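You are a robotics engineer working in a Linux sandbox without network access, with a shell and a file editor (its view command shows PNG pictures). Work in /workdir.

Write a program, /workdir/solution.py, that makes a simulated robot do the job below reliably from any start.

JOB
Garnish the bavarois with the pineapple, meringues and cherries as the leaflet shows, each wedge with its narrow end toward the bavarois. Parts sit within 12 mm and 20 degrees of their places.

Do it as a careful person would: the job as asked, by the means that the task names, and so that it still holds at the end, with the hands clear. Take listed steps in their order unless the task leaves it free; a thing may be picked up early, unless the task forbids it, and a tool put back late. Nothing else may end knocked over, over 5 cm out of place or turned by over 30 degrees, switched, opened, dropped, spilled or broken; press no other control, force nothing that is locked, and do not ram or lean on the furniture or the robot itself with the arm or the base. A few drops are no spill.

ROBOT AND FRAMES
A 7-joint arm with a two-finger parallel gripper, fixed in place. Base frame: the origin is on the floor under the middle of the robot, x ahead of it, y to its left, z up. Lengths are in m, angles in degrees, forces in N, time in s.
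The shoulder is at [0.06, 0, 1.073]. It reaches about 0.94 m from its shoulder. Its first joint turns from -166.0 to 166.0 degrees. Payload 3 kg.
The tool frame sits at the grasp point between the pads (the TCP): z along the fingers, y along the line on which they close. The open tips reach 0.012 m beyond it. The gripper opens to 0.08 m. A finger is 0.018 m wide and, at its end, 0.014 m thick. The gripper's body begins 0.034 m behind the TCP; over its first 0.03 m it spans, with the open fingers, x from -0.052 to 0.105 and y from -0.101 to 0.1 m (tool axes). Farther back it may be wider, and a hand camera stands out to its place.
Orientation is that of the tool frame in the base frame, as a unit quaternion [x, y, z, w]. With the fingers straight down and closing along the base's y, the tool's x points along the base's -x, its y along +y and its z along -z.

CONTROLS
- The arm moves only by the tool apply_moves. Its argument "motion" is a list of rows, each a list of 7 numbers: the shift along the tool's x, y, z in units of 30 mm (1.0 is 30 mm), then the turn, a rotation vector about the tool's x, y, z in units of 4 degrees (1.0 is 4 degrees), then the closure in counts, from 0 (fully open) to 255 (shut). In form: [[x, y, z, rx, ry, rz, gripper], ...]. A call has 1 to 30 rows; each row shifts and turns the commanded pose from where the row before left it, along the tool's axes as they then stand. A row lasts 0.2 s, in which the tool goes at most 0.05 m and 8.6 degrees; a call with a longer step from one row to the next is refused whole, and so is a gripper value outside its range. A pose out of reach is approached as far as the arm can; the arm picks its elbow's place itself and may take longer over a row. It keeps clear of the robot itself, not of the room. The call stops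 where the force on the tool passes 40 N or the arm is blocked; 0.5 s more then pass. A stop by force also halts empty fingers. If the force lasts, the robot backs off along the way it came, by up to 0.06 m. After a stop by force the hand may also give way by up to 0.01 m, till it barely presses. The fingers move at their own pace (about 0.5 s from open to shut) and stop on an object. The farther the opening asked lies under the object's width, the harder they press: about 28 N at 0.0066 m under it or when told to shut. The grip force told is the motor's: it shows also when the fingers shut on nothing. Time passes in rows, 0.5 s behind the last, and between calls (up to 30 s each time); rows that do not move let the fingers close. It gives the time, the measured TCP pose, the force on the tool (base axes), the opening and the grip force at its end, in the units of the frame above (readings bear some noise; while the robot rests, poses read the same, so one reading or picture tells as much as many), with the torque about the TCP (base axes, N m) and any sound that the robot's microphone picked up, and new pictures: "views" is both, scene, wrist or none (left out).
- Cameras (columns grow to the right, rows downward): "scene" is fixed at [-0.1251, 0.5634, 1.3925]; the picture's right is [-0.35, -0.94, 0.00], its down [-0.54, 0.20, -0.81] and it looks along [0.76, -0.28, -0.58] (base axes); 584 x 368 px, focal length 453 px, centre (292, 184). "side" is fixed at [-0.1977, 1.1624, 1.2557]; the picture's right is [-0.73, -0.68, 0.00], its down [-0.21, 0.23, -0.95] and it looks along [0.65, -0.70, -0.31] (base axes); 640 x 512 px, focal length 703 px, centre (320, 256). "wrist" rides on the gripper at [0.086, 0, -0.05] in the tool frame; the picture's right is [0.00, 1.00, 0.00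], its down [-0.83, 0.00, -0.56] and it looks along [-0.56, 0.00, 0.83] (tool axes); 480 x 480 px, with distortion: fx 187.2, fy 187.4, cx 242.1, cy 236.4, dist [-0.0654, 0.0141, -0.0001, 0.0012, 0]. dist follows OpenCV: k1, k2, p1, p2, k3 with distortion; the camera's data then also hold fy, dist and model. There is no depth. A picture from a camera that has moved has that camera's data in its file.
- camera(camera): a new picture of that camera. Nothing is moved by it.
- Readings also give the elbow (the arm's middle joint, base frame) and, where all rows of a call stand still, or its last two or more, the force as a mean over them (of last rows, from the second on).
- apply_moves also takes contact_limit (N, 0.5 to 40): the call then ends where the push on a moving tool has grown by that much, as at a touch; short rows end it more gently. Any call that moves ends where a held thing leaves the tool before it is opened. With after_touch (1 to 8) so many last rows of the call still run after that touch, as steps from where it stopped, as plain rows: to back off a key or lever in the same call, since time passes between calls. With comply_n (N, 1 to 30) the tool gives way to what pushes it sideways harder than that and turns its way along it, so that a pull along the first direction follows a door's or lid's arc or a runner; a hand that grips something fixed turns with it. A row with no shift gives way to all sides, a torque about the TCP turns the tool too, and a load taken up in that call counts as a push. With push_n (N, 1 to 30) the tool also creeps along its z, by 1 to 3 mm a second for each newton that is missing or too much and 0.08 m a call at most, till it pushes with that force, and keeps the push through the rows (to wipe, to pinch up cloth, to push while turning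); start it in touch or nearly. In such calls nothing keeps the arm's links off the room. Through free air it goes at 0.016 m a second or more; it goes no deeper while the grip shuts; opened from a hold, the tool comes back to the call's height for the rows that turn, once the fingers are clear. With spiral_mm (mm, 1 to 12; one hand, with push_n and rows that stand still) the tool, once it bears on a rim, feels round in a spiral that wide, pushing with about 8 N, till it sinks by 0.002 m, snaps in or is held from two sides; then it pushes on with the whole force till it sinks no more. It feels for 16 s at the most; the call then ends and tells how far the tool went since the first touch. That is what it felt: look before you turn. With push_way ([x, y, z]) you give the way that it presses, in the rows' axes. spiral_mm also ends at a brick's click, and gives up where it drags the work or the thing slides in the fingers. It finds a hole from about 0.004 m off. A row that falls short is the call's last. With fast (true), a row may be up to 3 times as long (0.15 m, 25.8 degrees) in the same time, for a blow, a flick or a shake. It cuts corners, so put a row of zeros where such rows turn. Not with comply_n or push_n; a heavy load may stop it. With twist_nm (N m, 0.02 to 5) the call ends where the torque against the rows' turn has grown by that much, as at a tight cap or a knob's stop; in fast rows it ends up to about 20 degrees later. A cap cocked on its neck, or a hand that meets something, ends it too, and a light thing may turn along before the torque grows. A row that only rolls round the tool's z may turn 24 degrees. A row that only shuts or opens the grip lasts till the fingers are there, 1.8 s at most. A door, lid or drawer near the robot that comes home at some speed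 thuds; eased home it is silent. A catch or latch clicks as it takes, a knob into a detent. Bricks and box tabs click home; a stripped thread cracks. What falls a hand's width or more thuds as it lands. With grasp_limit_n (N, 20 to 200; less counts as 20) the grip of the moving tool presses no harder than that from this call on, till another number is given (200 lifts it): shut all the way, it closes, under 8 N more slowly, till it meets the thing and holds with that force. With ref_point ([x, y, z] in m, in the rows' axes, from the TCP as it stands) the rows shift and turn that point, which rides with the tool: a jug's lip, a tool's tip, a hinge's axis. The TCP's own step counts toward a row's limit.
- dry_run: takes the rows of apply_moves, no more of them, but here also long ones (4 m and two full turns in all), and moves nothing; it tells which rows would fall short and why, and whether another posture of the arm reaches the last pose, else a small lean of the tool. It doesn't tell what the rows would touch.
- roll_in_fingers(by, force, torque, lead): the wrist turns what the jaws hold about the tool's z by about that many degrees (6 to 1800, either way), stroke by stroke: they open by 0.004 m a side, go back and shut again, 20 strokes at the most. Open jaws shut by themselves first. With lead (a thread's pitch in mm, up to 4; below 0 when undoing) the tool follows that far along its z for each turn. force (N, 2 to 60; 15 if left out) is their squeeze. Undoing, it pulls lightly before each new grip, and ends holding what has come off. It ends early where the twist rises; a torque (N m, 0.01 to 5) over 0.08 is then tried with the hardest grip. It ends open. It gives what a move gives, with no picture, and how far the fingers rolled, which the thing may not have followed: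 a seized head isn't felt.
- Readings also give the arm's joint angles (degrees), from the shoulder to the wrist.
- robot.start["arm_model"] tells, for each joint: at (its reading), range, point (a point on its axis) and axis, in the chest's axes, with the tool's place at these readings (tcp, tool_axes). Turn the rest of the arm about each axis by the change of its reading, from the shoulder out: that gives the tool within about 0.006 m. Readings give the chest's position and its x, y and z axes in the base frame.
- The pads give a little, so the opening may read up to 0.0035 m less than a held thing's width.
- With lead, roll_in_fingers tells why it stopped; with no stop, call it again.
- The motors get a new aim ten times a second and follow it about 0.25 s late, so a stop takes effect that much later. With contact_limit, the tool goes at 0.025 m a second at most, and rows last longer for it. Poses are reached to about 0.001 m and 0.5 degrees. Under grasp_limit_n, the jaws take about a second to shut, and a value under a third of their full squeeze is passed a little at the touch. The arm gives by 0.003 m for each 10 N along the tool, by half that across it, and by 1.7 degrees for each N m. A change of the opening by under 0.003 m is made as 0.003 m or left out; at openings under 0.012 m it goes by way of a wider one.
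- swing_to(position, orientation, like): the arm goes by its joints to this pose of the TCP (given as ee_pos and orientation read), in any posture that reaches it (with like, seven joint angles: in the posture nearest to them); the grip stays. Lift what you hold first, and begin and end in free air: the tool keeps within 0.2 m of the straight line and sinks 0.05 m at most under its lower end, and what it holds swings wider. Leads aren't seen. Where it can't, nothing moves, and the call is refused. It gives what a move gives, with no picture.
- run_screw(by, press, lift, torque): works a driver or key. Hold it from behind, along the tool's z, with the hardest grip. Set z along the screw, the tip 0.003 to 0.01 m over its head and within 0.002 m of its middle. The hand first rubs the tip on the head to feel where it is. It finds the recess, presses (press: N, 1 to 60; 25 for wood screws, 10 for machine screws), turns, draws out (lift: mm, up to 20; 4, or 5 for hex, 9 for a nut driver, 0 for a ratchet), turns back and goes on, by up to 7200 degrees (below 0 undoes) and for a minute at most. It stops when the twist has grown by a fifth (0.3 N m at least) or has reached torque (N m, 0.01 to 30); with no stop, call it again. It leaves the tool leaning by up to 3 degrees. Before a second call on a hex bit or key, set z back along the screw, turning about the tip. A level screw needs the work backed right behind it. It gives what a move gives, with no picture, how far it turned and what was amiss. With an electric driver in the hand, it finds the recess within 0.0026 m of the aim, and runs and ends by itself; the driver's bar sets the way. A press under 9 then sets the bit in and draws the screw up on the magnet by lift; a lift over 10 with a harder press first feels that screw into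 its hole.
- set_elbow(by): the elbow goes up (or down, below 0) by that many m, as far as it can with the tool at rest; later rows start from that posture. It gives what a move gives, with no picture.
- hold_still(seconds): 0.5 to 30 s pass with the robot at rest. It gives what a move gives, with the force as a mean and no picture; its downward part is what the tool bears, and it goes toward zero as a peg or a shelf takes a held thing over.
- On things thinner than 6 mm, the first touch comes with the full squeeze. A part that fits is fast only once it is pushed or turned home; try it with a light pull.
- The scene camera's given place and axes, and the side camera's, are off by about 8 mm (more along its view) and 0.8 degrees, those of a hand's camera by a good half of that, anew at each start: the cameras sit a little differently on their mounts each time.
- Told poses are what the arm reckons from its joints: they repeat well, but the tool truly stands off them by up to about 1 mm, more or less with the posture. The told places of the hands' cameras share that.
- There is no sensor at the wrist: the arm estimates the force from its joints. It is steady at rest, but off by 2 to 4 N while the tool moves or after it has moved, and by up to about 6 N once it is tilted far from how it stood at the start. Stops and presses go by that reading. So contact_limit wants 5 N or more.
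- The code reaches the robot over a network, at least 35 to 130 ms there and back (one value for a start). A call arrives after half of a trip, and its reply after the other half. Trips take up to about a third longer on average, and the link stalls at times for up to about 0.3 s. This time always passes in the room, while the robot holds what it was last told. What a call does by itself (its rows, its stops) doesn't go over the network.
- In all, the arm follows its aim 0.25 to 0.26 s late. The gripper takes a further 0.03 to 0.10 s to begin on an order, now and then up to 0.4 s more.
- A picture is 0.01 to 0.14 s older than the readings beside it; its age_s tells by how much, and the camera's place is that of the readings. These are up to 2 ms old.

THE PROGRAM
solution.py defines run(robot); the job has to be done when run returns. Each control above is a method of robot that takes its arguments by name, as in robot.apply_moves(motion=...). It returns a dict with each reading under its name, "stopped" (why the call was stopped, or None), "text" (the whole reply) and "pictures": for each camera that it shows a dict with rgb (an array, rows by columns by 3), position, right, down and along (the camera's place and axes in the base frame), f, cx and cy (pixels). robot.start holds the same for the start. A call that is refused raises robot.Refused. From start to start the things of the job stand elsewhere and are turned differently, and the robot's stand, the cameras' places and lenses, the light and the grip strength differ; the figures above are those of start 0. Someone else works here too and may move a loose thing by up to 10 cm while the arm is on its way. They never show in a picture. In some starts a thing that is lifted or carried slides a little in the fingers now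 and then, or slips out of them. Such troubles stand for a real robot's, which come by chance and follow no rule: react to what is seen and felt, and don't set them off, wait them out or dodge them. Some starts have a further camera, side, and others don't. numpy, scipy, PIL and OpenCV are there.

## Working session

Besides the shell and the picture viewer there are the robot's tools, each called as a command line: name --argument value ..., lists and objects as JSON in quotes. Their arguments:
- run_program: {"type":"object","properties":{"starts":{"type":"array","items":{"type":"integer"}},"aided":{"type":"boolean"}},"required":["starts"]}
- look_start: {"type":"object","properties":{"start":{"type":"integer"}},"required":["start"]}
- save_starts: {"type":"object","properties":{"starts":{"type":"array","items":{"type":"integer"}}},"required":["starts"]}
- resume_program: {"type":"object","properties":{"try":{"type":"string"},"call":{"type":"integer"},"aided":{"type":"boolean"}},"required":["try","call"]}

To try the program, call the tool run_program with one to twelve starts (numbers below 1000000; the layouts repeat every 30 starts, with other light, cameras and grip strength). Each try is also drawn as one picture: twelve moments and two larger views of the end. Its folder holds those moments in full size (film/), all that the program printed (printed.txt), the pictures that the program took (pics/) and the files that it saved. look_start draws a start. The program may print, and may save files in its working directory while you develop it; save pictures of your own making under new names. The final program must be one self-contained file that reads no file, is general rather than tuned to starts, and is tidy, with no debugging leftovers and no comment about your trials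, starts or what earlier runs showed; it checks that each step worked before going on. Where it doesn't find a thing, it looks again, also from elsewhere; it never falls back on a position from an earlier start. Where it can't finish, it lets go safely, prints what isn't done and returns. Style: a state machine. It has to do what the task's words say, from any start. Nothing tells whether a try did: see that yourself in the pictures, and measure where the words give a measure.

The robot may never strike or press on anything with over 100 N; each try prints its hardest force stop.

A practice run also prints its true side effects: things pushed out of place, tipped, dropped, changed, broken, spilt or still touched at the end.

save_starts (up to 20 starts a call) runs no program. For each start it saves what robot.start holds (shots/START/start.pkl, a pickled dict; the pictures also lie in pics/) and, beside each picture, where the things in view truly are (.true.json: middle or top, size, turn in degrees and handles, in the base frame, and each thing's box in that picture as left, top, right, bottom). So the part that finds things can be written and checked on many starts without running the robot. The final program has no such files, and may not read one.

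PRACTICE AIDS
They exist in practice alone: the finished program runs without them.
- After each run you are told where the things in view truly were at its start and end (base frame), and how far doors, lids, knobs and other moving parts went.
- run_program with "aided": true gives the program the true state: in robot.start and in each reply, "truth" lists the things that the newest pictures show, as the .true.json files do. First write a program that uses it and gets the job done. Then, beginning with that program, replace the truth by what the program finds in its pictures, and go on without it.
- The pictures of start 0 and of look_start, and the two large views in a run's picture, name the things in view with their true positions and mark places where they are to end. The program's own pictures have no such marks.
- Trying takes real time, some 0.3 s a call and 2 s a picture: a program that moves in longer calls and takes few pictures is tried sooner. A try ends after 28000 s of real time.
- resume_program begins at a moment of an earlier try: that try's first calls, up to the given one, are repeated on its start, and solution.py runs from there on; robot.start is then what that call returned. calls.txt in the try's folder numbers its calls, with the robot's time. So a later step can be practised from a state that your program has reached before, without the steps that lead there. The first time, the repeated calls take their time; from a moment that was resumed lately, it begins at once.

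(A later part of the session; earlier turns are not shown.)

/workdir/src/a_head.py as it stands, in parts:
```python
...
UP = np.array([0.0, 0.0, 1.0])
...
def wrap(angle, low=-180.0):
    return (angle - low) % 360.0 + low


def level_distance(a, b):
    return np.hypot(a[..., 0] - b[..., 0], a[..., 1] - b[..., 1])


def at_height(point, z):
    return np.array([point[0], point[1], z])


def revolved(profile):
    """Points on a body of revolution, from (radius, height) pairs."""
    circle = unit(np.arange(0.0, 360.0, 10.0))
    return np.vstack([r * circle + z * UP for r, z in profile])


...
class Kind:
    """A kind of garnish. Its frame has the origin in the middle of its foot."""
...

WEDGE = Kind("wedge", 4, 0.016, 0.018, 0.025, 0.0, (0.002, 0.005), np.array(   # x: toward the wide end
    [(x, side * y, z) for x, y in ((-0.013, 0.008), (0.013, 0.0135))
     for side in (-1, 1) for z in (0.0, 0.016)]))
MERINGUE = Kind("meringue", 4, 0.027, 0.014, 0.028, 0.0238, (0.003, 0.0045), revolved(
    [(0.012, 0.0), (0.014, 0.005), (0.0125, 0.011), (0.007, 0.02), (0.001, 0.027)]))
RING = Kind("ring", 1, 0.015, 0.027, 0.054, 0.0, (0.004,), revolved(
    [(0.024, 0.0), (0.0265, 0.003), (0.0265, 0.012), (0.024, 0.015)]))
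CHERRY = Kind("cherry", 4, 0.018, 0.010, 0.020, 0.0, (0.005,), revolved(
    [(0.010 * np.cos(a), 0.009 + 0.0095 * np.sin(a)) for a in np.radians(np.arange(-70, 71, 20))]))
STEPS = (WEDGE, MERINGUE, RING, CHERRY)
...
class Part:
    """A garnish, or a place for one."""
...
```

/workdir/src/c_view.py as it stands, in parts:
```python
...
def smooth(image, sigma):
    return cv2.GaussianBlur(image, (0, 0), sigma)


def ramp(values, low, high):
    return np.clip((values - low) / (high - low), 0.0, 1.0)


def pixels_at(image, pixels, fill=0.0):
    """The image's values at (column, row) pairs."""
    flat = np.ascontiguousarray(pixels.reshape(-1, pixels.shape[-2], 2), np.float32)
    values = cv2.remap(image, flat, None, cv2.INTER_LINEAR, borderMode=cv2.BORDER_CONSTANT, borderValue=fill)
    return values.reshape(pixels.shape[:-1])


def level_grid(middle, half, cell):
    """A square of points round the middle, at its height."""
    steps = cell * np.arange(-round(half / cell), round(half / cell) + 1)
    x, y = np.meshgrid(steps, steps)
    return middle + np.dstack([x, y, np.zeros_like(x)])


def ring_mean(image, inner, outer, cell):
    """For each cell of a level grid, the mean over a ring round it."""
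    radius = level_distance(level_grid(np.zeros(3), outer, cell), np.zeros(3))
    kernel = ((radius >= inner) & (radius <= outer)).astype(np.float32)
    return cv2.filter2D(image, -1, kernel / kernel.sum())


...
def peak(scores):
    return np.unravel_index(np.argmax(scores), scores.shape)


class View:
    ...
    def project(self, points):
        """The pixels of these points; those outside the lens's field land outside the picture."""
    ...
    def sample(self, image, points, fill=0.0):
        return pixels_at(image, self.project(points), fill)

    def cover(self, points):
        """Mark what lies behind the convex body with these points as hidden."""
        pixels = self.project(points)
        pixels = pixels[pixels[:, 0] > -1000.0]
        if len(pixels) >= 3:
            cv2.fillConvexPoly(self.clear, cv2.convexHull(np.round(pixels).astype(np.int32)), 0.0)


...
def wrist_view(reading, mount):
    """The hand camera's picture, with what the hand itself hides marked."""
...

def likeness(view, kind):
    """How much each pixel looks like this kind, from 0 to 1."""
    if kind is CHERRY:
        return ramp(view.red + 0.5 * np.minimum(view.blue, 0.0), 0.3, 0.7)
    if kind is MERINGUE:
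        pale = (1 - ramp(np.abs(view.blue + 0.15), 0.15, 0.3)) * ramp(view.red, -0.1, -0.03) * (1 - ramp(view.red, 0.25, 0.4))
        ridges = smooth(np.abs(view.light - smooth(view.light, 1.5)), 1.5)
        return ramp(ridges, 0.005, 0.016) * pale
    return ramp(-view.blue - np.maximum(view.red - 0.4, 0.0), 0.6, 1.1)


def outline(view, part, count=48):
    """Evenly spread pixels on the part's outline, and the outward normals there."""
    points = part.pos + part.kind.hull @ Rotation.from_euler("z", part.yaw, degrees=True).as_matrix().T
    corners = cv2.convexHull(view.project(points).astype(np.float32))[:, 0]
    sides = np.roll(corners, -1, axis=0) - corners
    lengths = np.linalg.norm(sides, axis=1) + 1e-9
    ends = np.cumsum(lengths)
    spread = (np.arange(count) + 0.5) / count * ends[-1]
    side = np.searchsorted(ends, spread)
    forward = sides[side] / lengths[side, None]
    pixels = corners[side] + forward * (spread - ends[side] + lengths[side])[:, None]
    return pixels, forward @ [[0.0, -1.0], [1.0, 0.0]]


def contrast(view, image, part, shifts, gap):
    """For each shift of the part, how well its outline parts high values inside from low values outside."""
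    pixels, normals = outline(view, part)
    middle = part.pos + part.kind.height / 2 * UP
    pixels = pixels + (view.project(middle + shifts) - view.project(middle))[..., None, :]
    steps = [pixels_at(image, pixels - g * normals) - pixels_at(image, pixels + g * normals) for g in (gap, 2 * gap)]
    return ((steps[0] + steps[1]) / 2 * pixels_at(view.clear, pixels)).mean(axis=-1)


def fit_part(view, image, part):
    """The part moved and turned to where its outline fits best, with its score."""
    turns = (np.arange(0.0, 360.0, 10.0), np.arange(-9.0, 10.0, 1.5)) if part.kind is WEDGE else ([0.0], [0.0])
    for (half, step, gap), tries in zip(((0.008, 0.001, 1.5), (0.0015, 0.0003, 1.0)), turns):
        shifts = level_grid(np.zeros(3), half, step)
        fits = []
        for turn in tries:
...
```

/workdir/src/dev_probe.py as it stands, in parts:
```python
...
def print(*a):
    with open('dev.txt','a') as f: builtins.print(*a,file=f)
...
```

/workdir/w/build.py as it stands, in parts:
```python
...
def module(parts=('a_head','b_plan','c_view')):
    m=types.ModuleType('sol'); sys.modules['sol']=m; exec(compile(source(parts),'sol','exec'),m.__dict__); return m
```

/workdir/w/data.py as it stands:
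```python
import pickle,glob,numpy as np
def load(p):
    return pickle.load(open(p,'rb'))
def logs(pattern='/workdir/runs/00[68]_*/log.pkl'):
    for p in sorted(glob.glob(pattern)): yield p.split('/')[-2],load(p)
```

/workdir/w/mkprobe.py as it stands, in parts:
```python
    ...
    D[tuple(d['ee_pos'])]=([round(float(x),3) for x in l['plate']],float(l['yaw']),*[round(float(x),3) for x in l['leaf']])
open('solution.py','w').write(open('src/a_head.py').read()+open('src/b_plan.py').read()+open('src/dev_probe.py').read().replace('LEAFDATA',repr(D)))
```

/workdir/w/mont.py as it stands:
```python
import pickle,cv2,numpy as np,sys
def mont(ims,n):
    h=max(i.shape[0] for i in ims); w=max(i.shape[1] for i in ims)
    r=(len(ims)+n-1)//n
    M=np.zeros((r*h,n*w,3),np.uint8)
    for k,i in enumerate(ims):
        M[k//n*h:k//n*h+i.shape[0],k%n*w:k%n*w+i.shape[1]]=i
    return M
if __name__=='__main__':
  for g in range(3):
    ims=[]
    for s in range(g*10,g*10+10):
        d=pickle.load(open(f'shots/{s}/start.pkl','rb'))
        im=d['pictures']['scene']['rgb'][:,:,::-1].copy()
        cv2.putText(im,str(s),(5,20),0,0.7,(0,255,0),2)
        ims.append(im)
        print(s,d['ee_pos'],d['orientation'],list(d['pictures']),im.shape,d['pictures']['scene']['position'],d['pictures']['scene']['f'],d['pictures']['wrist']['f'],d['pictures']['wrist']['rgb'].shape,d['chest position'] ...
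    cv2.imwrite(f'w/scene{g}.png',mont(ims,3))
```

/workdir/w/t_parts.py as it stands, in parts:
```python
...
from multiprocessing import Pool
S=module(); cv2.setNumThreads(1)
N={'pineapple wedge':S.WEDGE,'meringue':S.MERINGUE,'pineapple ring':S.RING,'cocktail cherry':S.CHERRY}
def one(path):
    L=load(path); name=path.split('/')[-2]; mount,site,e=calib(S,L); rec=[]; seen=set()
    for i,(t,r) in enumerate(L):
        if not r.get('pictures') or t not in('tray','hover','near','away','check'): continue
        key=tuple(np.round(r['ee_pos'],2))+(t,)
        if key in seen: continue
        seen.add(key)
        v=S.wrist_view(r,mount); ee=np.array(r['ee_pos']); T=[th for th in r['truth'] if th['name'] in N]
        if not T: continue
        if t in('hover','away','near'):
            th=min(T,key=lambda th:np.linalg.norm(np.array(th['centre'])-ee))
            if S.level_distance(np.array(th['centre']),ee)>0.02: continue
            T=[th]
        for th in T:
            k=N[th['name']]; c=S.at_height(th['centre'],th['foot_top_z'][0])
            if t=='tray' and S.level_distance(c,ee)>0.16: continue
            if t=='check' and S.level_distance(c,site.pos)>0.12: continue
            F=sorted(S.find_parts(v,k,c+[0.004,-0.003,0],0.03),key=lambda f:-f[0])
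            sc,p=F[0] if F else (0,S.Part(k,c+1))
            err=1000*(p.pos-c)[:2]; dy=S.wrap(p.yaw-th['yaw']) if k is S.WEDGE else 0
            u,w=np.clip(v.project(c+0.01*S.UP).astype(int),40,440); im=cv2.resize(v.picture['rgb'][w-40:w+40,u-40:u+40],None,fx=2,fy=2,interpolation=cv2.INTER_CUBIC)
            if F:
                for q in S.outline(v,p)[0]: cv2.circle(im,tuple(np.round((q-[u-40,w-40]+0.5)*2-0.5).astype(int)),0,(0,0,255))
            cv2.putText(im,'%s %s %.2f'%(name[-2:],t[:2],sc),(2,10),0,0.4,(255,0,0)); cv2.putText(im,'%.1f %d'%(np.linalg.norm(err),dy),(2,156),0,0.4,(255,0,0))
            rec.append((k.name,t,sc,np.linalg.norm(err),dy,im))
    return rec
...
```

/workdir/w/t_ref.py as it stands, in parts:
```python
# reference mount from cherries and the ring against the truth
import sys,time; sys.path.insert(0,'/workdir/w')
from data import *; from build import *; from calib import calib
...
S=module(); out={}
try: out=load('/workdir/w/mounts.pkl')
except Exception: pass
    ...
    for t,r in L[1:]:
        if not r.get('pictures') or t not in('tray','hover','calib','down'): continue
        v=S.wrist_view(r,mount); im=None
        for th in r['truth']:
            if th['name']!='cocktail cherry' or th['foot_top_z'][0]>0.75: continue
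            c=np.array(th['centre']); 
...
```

View /tmp/m.png

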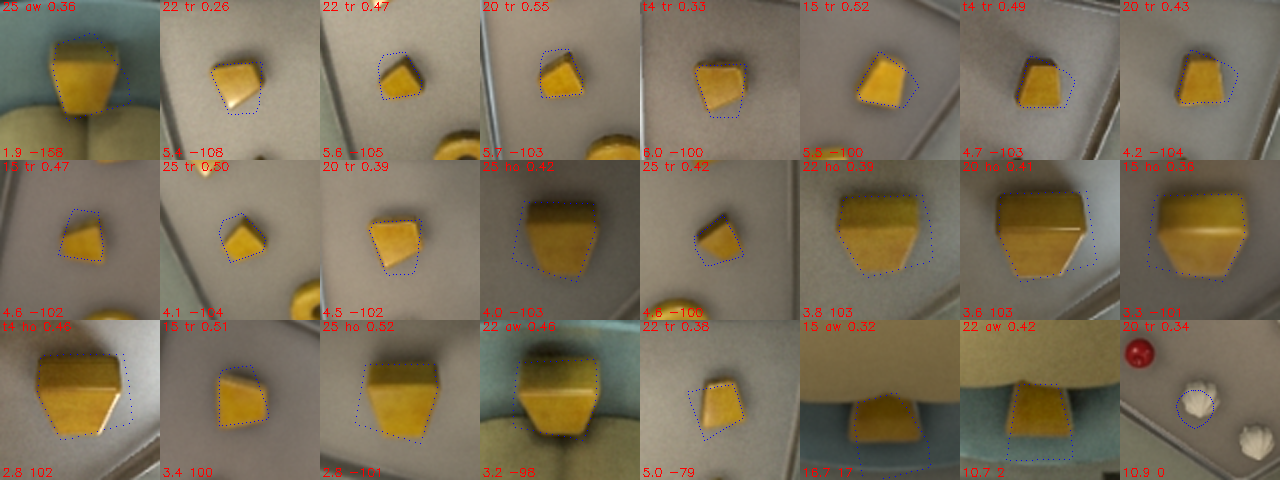

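```bash
cd /workdir; python3 w/t_ref.py >/dev/null; cat > w/t_shape.py <<'E'
import sys,time; sys.path.insert(0,'/workdir/w')
from data import *; from build import *
from scipy.optimize import minimize
from dataclasses import replace
from mont import mont; import cv2
S=module(); M=load('/workdir/w/mounts.pkl'); obs={'pineapple wedge':[],'meringue':[],'pineapple ring':[],'cocktail cherry':[]}
N={'pineapple wedge':S.WEDGE,'meringue':S.MERINGUE,'pineapple ring':S.RING,'cocktail cherry':S.CHERRY}
for name,L in logs():
    first=set()
    for t,r in L[1:]:
        if not r.get('pictures') or t not in('tray','hover','down'): continue
        v=S.wrist_view(r,M[name])
        for th in r['truth']:
            if th['name'] not in obs or th['foot_top_z'][0]>0.746: continue
            c=S.at_height(th['centre'],0.744)
            if np.linalg.norm(c-v.position)>0.2 or np.linalg.norm(v.project(c)-240)>150 or v.sample(cv2.erode(v.clear,np.ones((15,15))),c[None,None])[0,0]<1: continue
            if th['name']=='meringue':
                k=(t,*np.round(c,2))
                if k in first or name=='006_start25' and t!='tray': continue
                first.add(k)
            k=N[th['name']]
            obs[th['name']].append((v,S.likeness(v,k)*v.clear,c,th['yaw']))
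def fit(name,hull,x0):
    def f(x):
        k=replace(N[name],hull=hull(x/1000)); 
        return -np.mean([S.contrast(v,im,S.Part(k,c,y),S.level_grid(np.zeros(3),0.001,0.0005),1.0).max() for v,im,c,y in obs[name][:60]])
    r=minimize(f,x0,method='Powell',options=dict(xtol=0.05,ftol=1e-3)); print(name,len(obs[name]),r.x.round(1),round(-r.fun,2),round(-f(np.array(x0,float)),2))
fit('pineapple wedge',lambda p:np.array([(x,s*y,z) for x,y in((p[0],p[1]),(p[2],p[3])) for s in(-1,1) for z in(0,p[4])]),[-12,6,12,13,16])
fit('pineapple ring',lambda p:S.revolved([(p[0],0),(p[1],0.003),(p[1],p[2]-0.003),(p[0],p[2])]),[24,26,15])
fit('cocktail cherry',lambda p:S.revolved([(p[0]*np.cos(a),p[1]+p[2]*np.sin(a)) for a in np.radians(np.arange(-70,71,20))]),[10,9,9.5])
ims=[]
for v,im,c,y in obs['meringue'][::3][:16]:
    u,w=v.project(c+0.01*S.UP).astype(int); 
    a=cv2.resize(v.picture['rgb'][w-36:w+36,u-36:u+36],None,fx=2,fy=2,interpolation=cv2.INTER_CUBIC)
    for q in S.outline(v,S.Part(S.MERINGUE,c))[0]: cv2.circle(a,tuple(np.round((q-[u-36,w-36]+0.5)*2-0.5).astype(int)),0,(0,0,255))
    b=cv2.resize(im[w-36:w+36,u-36:u+36],None,fx=2,fy=2); ims.append(np.vstack([a,np.repeat((255*b).astype(np.uint8)[...,None],3,2)]))
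cv2.imwrite('/tmp/m.png',mont(ims,8)[...,::-1])
E
python3 w/t_shape.py
```

```text
pineapple wedge 55 [-10.8   6.7  10.9  12.   15.9] 0.64 0.48
pineapple ring 25 [19.4 25.8 14.3] 0.48 0.39
cocktail cherry 85 [9.6 9.1 9.4] 0.89 0.83
```

View /tmp/m.png

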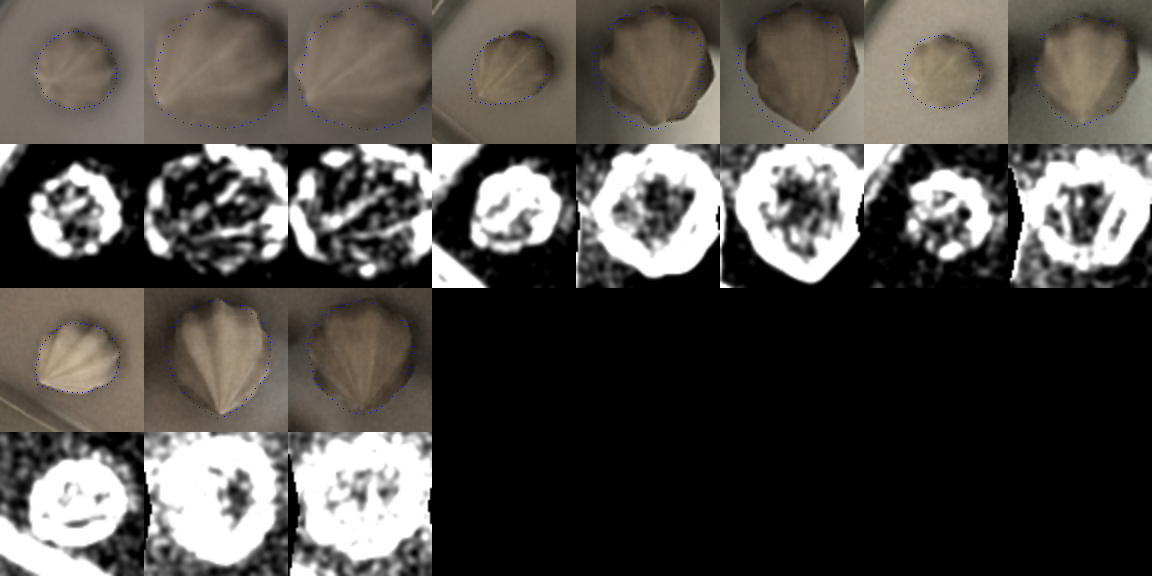

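```bash
cd /workdir; python3 - <<'E'
s=open('src/a_head.py').read()
s=s.replace("((-0.013, 0.008), (0.013, 0.0135))","((-0.011, 0.0067), (0.011, 0.0122))").replace('Kind("wedge", 4, 0.016, 0.018, 0.025','Kind("wedge", 4, 0.016, 0.017, 0.025')
s=s.replace("[(0.024, 0.0), (0.0265, 0.003), (0.0265, 0.012), (0.024, 0.015)]","[(0.021, 0.0), (0.0258, 0.003), (0.0258, 0.0115), (0.021, 0.0145)]")
s=s.replace("[(0.010 * np.cos(a), 0.009 + 0.0095 * np.sin(a))","[(0.0096 * np.cos(a), 0.009 + 0.0094 * np.sin(a))")
open('src/a_head.py','w').write(s)
s=open('src/c_view.py').read()
a=s.index("def likeness(")
s=s[:a]+'''def likeness(view, kind):
    """How much each pixel looks like this kind, from 0 to 1. A meringue is as pale as its tray, but ridged."""
    if kind is CHERRY:
        return ramp(view.red + 0.5 * np.minimum(view.blue, 0.0), 0.3, 0.7)
    if kind is MERINGUE:
        pale = ramp(view.blue, -0.6, -0.45) * ramp(view.red, -0.12, -0.04) * (1 - ramp(view.red, 0.3, 0.45))
        ridges = smooth(np.abs(smooth(view.light, 0.8) - smooth(view.light, 2.0)), 2.0)
        return ramp(ridges, 0.004, 0.014) * pale
    return ramp(-view.blue - np.maximum(view.red - 0.4, 0.0), 0.55, 1.05)


def outline(view, part, count=48):
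    """Evenly spread pixels on the part's outline, and the outward normals there."""
    points = part.pos + part.kind.hull @ Rotation.from_euler("z", part.yaw, degrees=True).as_matrix().T
    corners = cv2.convexHull(view.project(points).astype(np.float32))[:, 0]
    sides = np.roll(corners, -1, axis=0) - corners
    lengths = np.linalg.norm(sides, axis=1) + 1e-9
    ends = np.cumsum(lengths)
    spread = (np.arange(count) + 0.5) / count * ends[-1]
    side = np.searchsorted(ends, spread)
    forward = sides[side] / lengths[side, None]
    pixels = corners[side] + forward * (spread - ends[side] + lengths[side])[:, None]
    return pixels, forward @ [[0.0, -1.0], [1.0, 0.0]]


def outline_scores(view, image, part, shifts, gap):
    """For each shift of the part, how well the picture shows its outline there, from 0 to 1."""
    pixels, normals = outline(view, part)
    middle = part.pos + part.kind.height / 2 * UP
    pixels = pixels + (view.project(middle + shifts) - view.project(middle))[..., None, :]

    def across(channel, out):
        return pixels_at(channel, pixels + out * normals)

    if part.kind is MERINGUE:
        def edge(out):
            steps = [weight * (across(channel, out - 1.3) - across(channel, out + 1.3))
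                     for weight, channel in ((1.0, view.light), (CW, view.red), (CW, view.blue))]
            return np.tanh(np.linalg.norm(steps, axis=0) / SC)
        marks = (edge(-0.8) + edge(0.8)) / 2 - BG * edge(OUT)
    else:
        marks = sum(across(image, -out) - across(image, out) for out in (gap, 2 * gap)) / 2
    seen = across(view.clear, 0.0)
    return (marks * seen).sum(axis=-1) / np.maximum(seen.sum(axis=-1), 0.75 * len(normals))
CW,SC,BG,OUT=1.0,0.12,0.7,4.5

def fit_part(view, image, part):
    """The part moved and turned to where its outline fits best, with its score."""
    turns = (np.arange(0.0, 360.0, 10.0), np.arange(-9.0, 10.0, 1.5)) if part.kind is WEDGE else ([0.0], [0.0])
    for (half, step, gap), tries in zip(((0.008, 0.001, 1.5), (0.0015, 0.0003, 1.0)), turns):
        shifts = level_grid(np.zeros(3), half, step)
        fits = []
        for turn in tries:
            scores = outline_scores(view, image, replace(part, yaw=part.yaw + turn), shifts, gap)
            fits.append((scores.max(), Part(part.kind, part.pos + shifts[peak(scores)], wrap(part.yaw + turn))))
        score, part = max(fits, key=first)
    return score, part


def find_parts(view, kind, middle, half):
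    """Candidates of this kind that stand at the height of middle and near it, as (score, part)."""
    cell = 0.0015
    image = likeness(view, kind) * view.clear
    grid = level_grid(middle, half + 0.04, cell)
    plan = view.sample(image, grid + 0.45 * kind.height * UP)
    size = kind.width / 2
    hole = 0.45 * size if kind is RING else 0.0
    blobs = ring_mean(plan, hole, size, cell) - 0.7 * ring_mean(plan, 1.5 * size, 1.5 * size + 0.006, cell)
    tops = (blobs >= cv2.dilate(blobs, np.ones((11, 11)))) & (blobs > 0.2) & (level_distance(grid, middle) < half)
    return [fit_part(view, image, Part(kind, pos)) for pos in grid[tops][np.argsort(-blobs[tops])[:12]]]
'''
open('src/c_view.py','w').write(s)
s=open('w/t_parts.py').read()
s=s.replace("v=S.wrist_view(r,mount); ee","v=S.wrist_view(r,mount); hand=v.clear.copy(); ee")
s=s.replace("            F=sorted(","            v.clear=hand.copy()\n            if c[2]<0.79: v.cover(site.pos+S.revolved([(0.079,0.748),(0.062,0.818)]))\n            F=sorted(")
s=s.replace("S=module(); cv2","import os\nS=module(); exec(os.environ.get('X',''),S.__dict__); cv2").replace("Pool(4)","Pool(2)")
open('w/t_parts.py','w').write(s)
E
python3 w/t_parts.py; for x in "CW=2" "SC=0.06" "SC=0.25" "BG=0.3" "OUT=3.5"; do echo $x; X=$x python3 w/t_parts.py | grep mering | grep -v check; done;  python3 w/t_parts.py >/dev/null
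```

```text
cherry    away   n  16 miss  0 score min 0.45 med 0.71  err med 0.9 p90 1.7 max 2.2  yaw med 0.0 max 0.0
cherry    hover  n  16 miss  0 score min 0.90 med 0.94  err med 1.0 p90 1.6 max 2.6  yaw med 0.0 max 0.0
cherry    tray   n  20 miss  0 score min 0.96 med 0.97  err med 1.5 p90 1.9 max 2.0  yaw med 0.0 max 0.0
meringue  away   n  11 miss  0 score min 0.38 med 0.45  err med 1.7 p90 5.7 max 5.7  yaw med 0.0 max 0.0
meringue  check  n   1 miss  0 score min 0.39 med 0.39  err med 4.2 p90 4.2 max 4.2  yaw med 0.0 max 0.0
meringue  hover  n  17 miss  0 score min 0.31 med 0.43  err med 1.7 p90 4.3 max 5.4  yaw med 0.0 max 0.0
meringue  tray   n  20 miss  0 score min 0.39 med 0.52  err med 2.7 p90 5.6 max 7.5  yaw med 0.0 max 0.0
ring      away   n   5 miss  0 score min 0.54 med 0.61  err med 1.0 p90 1.4 max 1.5  yaw med 0.0 max 0.0
ring      hover  n   5 miss  0 score min 0.58 med 0.79  err med 1.3 p90 1.5 max 1.6  yaw med 0.0 max 0.0
ring      tray   n   5 miss  0 score min 0.89 med 0.90  err med 1.9 p90 2.7 max 3.2  yaw med 0.0 max 0.0
wedge     away   n  20 miss  0 score min 0.43 med 0.76  err med 1.2 p90 1.7 max 3.1  yaw med 1.5 max 104.5
wedge     check  n  24 miss  7 score min 0.20 med 0.66  err med 1.8 p90 2.7 max 3.5  yaw med 1.0 max 1.5
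wedge     hover  n  20 miss  0 score min 0.57 med 0.77  err med 1.0 p90 2.9 max 4.5  yaw med 0.5 max 108.0
wedge     tray   n  20 miss  0 score min 0.42 med 0.77  err med 1.1 p90 2.4 max 2.9  yaw med 1.0 max 4.0
CW=2
meringue  away   n  11 miss  0 score min 0.41 med 0.47  err med 2.5 p90 5.6 max 5.7  yaw med 0.0 max 0.0
meringue  hover  n  17 miss  0 score min 0.31 med 0.47  err med 1.4 p90 2.9 max 4.2  yaw med 0.0 max 0.0
meringue  tray   n  20 miss  0 score min 0.37 med 0.52  err med 2.5 p90 5.6 max 7.5  yaw med 0.0 max 0.0
SC=0.06
meringue  away   n  11 miss  0 score min 0.37 med 0.42  err med 4.7 p90 8.7 max 12.4  yaw med 0.0 max 0.0
meringue  hover  n  17 miss  0 score min 0.35 med 0.45  err med 2.9 p90 9.9 max 14.6  yaw med 0.0 max 0.0
meringue  tray   n  20 miss  0 score min 0.43 med 0.52  err med 3.7 p90 6.3 max 7.6  yaw med 0.0 max 0.0
SC=0.25
meringue  away   n  11 miss  0 score min 0.34 med 0.49  err med 1.7 p90 5.3 max 5.6  yaw med 0.0 max 0.0
meringue  hover  n  17 miss  0 score min 0.21 med 0.33  err med 1.6 p90 3.8 max 6.1  yaw med 0.0 max 0.0
meringue  tray   n  20 miss  0 score min 0.28 med 0.42  err med 2.5 p90 5.6 max 7.5  yaw med 0.0 max 0.0
BG=0.3
meringue  away   n  11 miss  0 score min 0.51 med 0.69  err med 1.7 p90 5.3 max 11.8  yaw med 0.0 max 0.0
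meringue  hover  n  17 miss  0 score min 0.51 med 0.62  err med 1.4 p90 4.4 max 5.2  yaw med 0.0 max 0.0
meringue  tray   n  20 miss  0 score min 0.54 med 0.66  err med 2.6 p90 5.6 max 7.5  yaw med 0.0 max 0.0
OUT=3.5
meringue  away   n  11 miss  0 score min 0.37 med 0.44  err med 1.3 p90 4.4 max 11.9  yaw med 0.0 max 0.0
meringue  hover  n  17 miss  0 score min 0.32 med 0.42  err med 1.2 p90 2.7 max 6.4  yaw med 0.0 max 0.0
meringue  tray   n  20 miss  0 score min 0.30 med 0.49  err med 2.6 p90 5.6 max 7.6  yaw med 0.0 max 0.0
```

View /tmp/m.png

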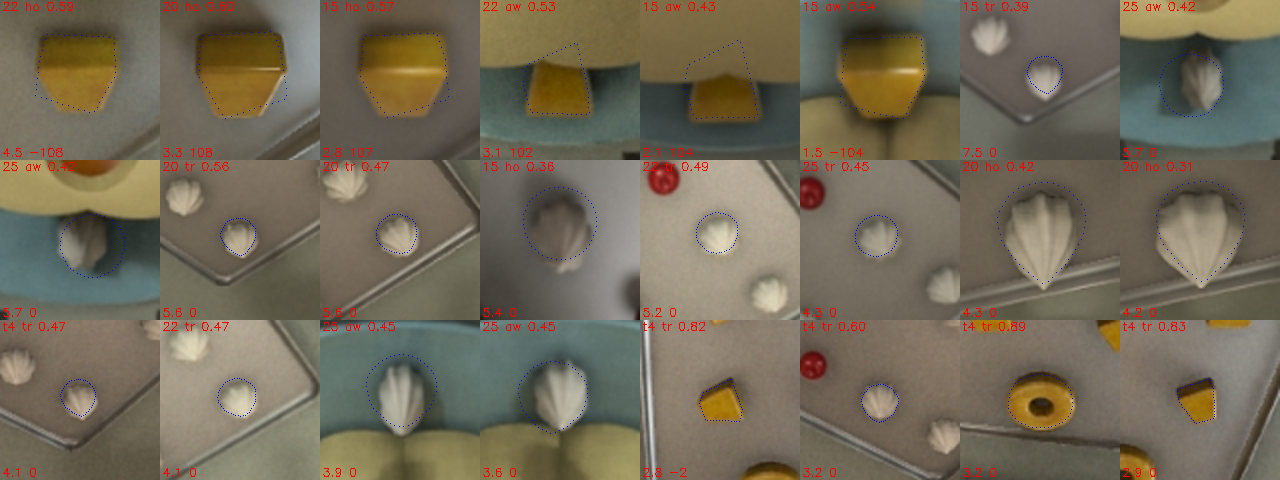

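```bash
cd /workdir; cat > /tmp/a.py <<'E'
import sys,time; sys.path.insert(0,'/workdir/w')
from data import *; from build import *; from mont import mont; import cv2
S=module(); M=load('/workdir/w/mounts.pkl'); ims=[]
for name,L in logs('/workdir/runs/008_start2[02]/log.pkl'):
    n=0
    for t,r in L[1:]:
        if t!='hover' or n>=4: continue
        v=S.wrist_view(r,M[name]); th=min(r['truth'],key=lambda th:np.linalg.norm(np.array(th['centre'])-r['ee_pos']))
        if th['name']!='pineapple wedge': continue
        c=S.at_height(th['centre'],0.744); n+=1
        u,w=v.project(c+0.008*S.UP).astype(int); p=S.Part(S.WEDGE,c,th['yaw'])
        a=cv2.resize(v.picture['rgb'][w-32:w+32,u-32:u+32],None,fx=4,fy=4,interpolation=cv2.INTER_CUBIC)
        im=S.likeness(v,S.WEDGE)
        b=np.repeat((255*cv2.resize(im[w-32:w+32,u-32:u+32],None,fx=4,fy=4)).astype(np.uint8)[...,None],3,2)
        for q in S.outline(v,p)[0]:
            for x in (a,b): cv2.circle(x,tuple(np.round((q-[u-32,w-32]+0.5)*4-0.5).astype(int)),1,(0,0,255))
        cv2.putText(a,'%.2f'%S.outline_scores(v,im,p,S.level_grid(np.zeros(3),0.002,0.0005),1.0).max(),(2,12),0,0.5,(255,0,0))
        ims.append(np.vstack([a,b]) if name.endswith('22') else a)
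cv2.imwrite('/tmp/m.png',np.vstack([np.hstack(ims[:4]),np.hstack(ims[4:8])])[...,::-1])
E
python3 /tmp/a.py
```

```text
(no output)
```

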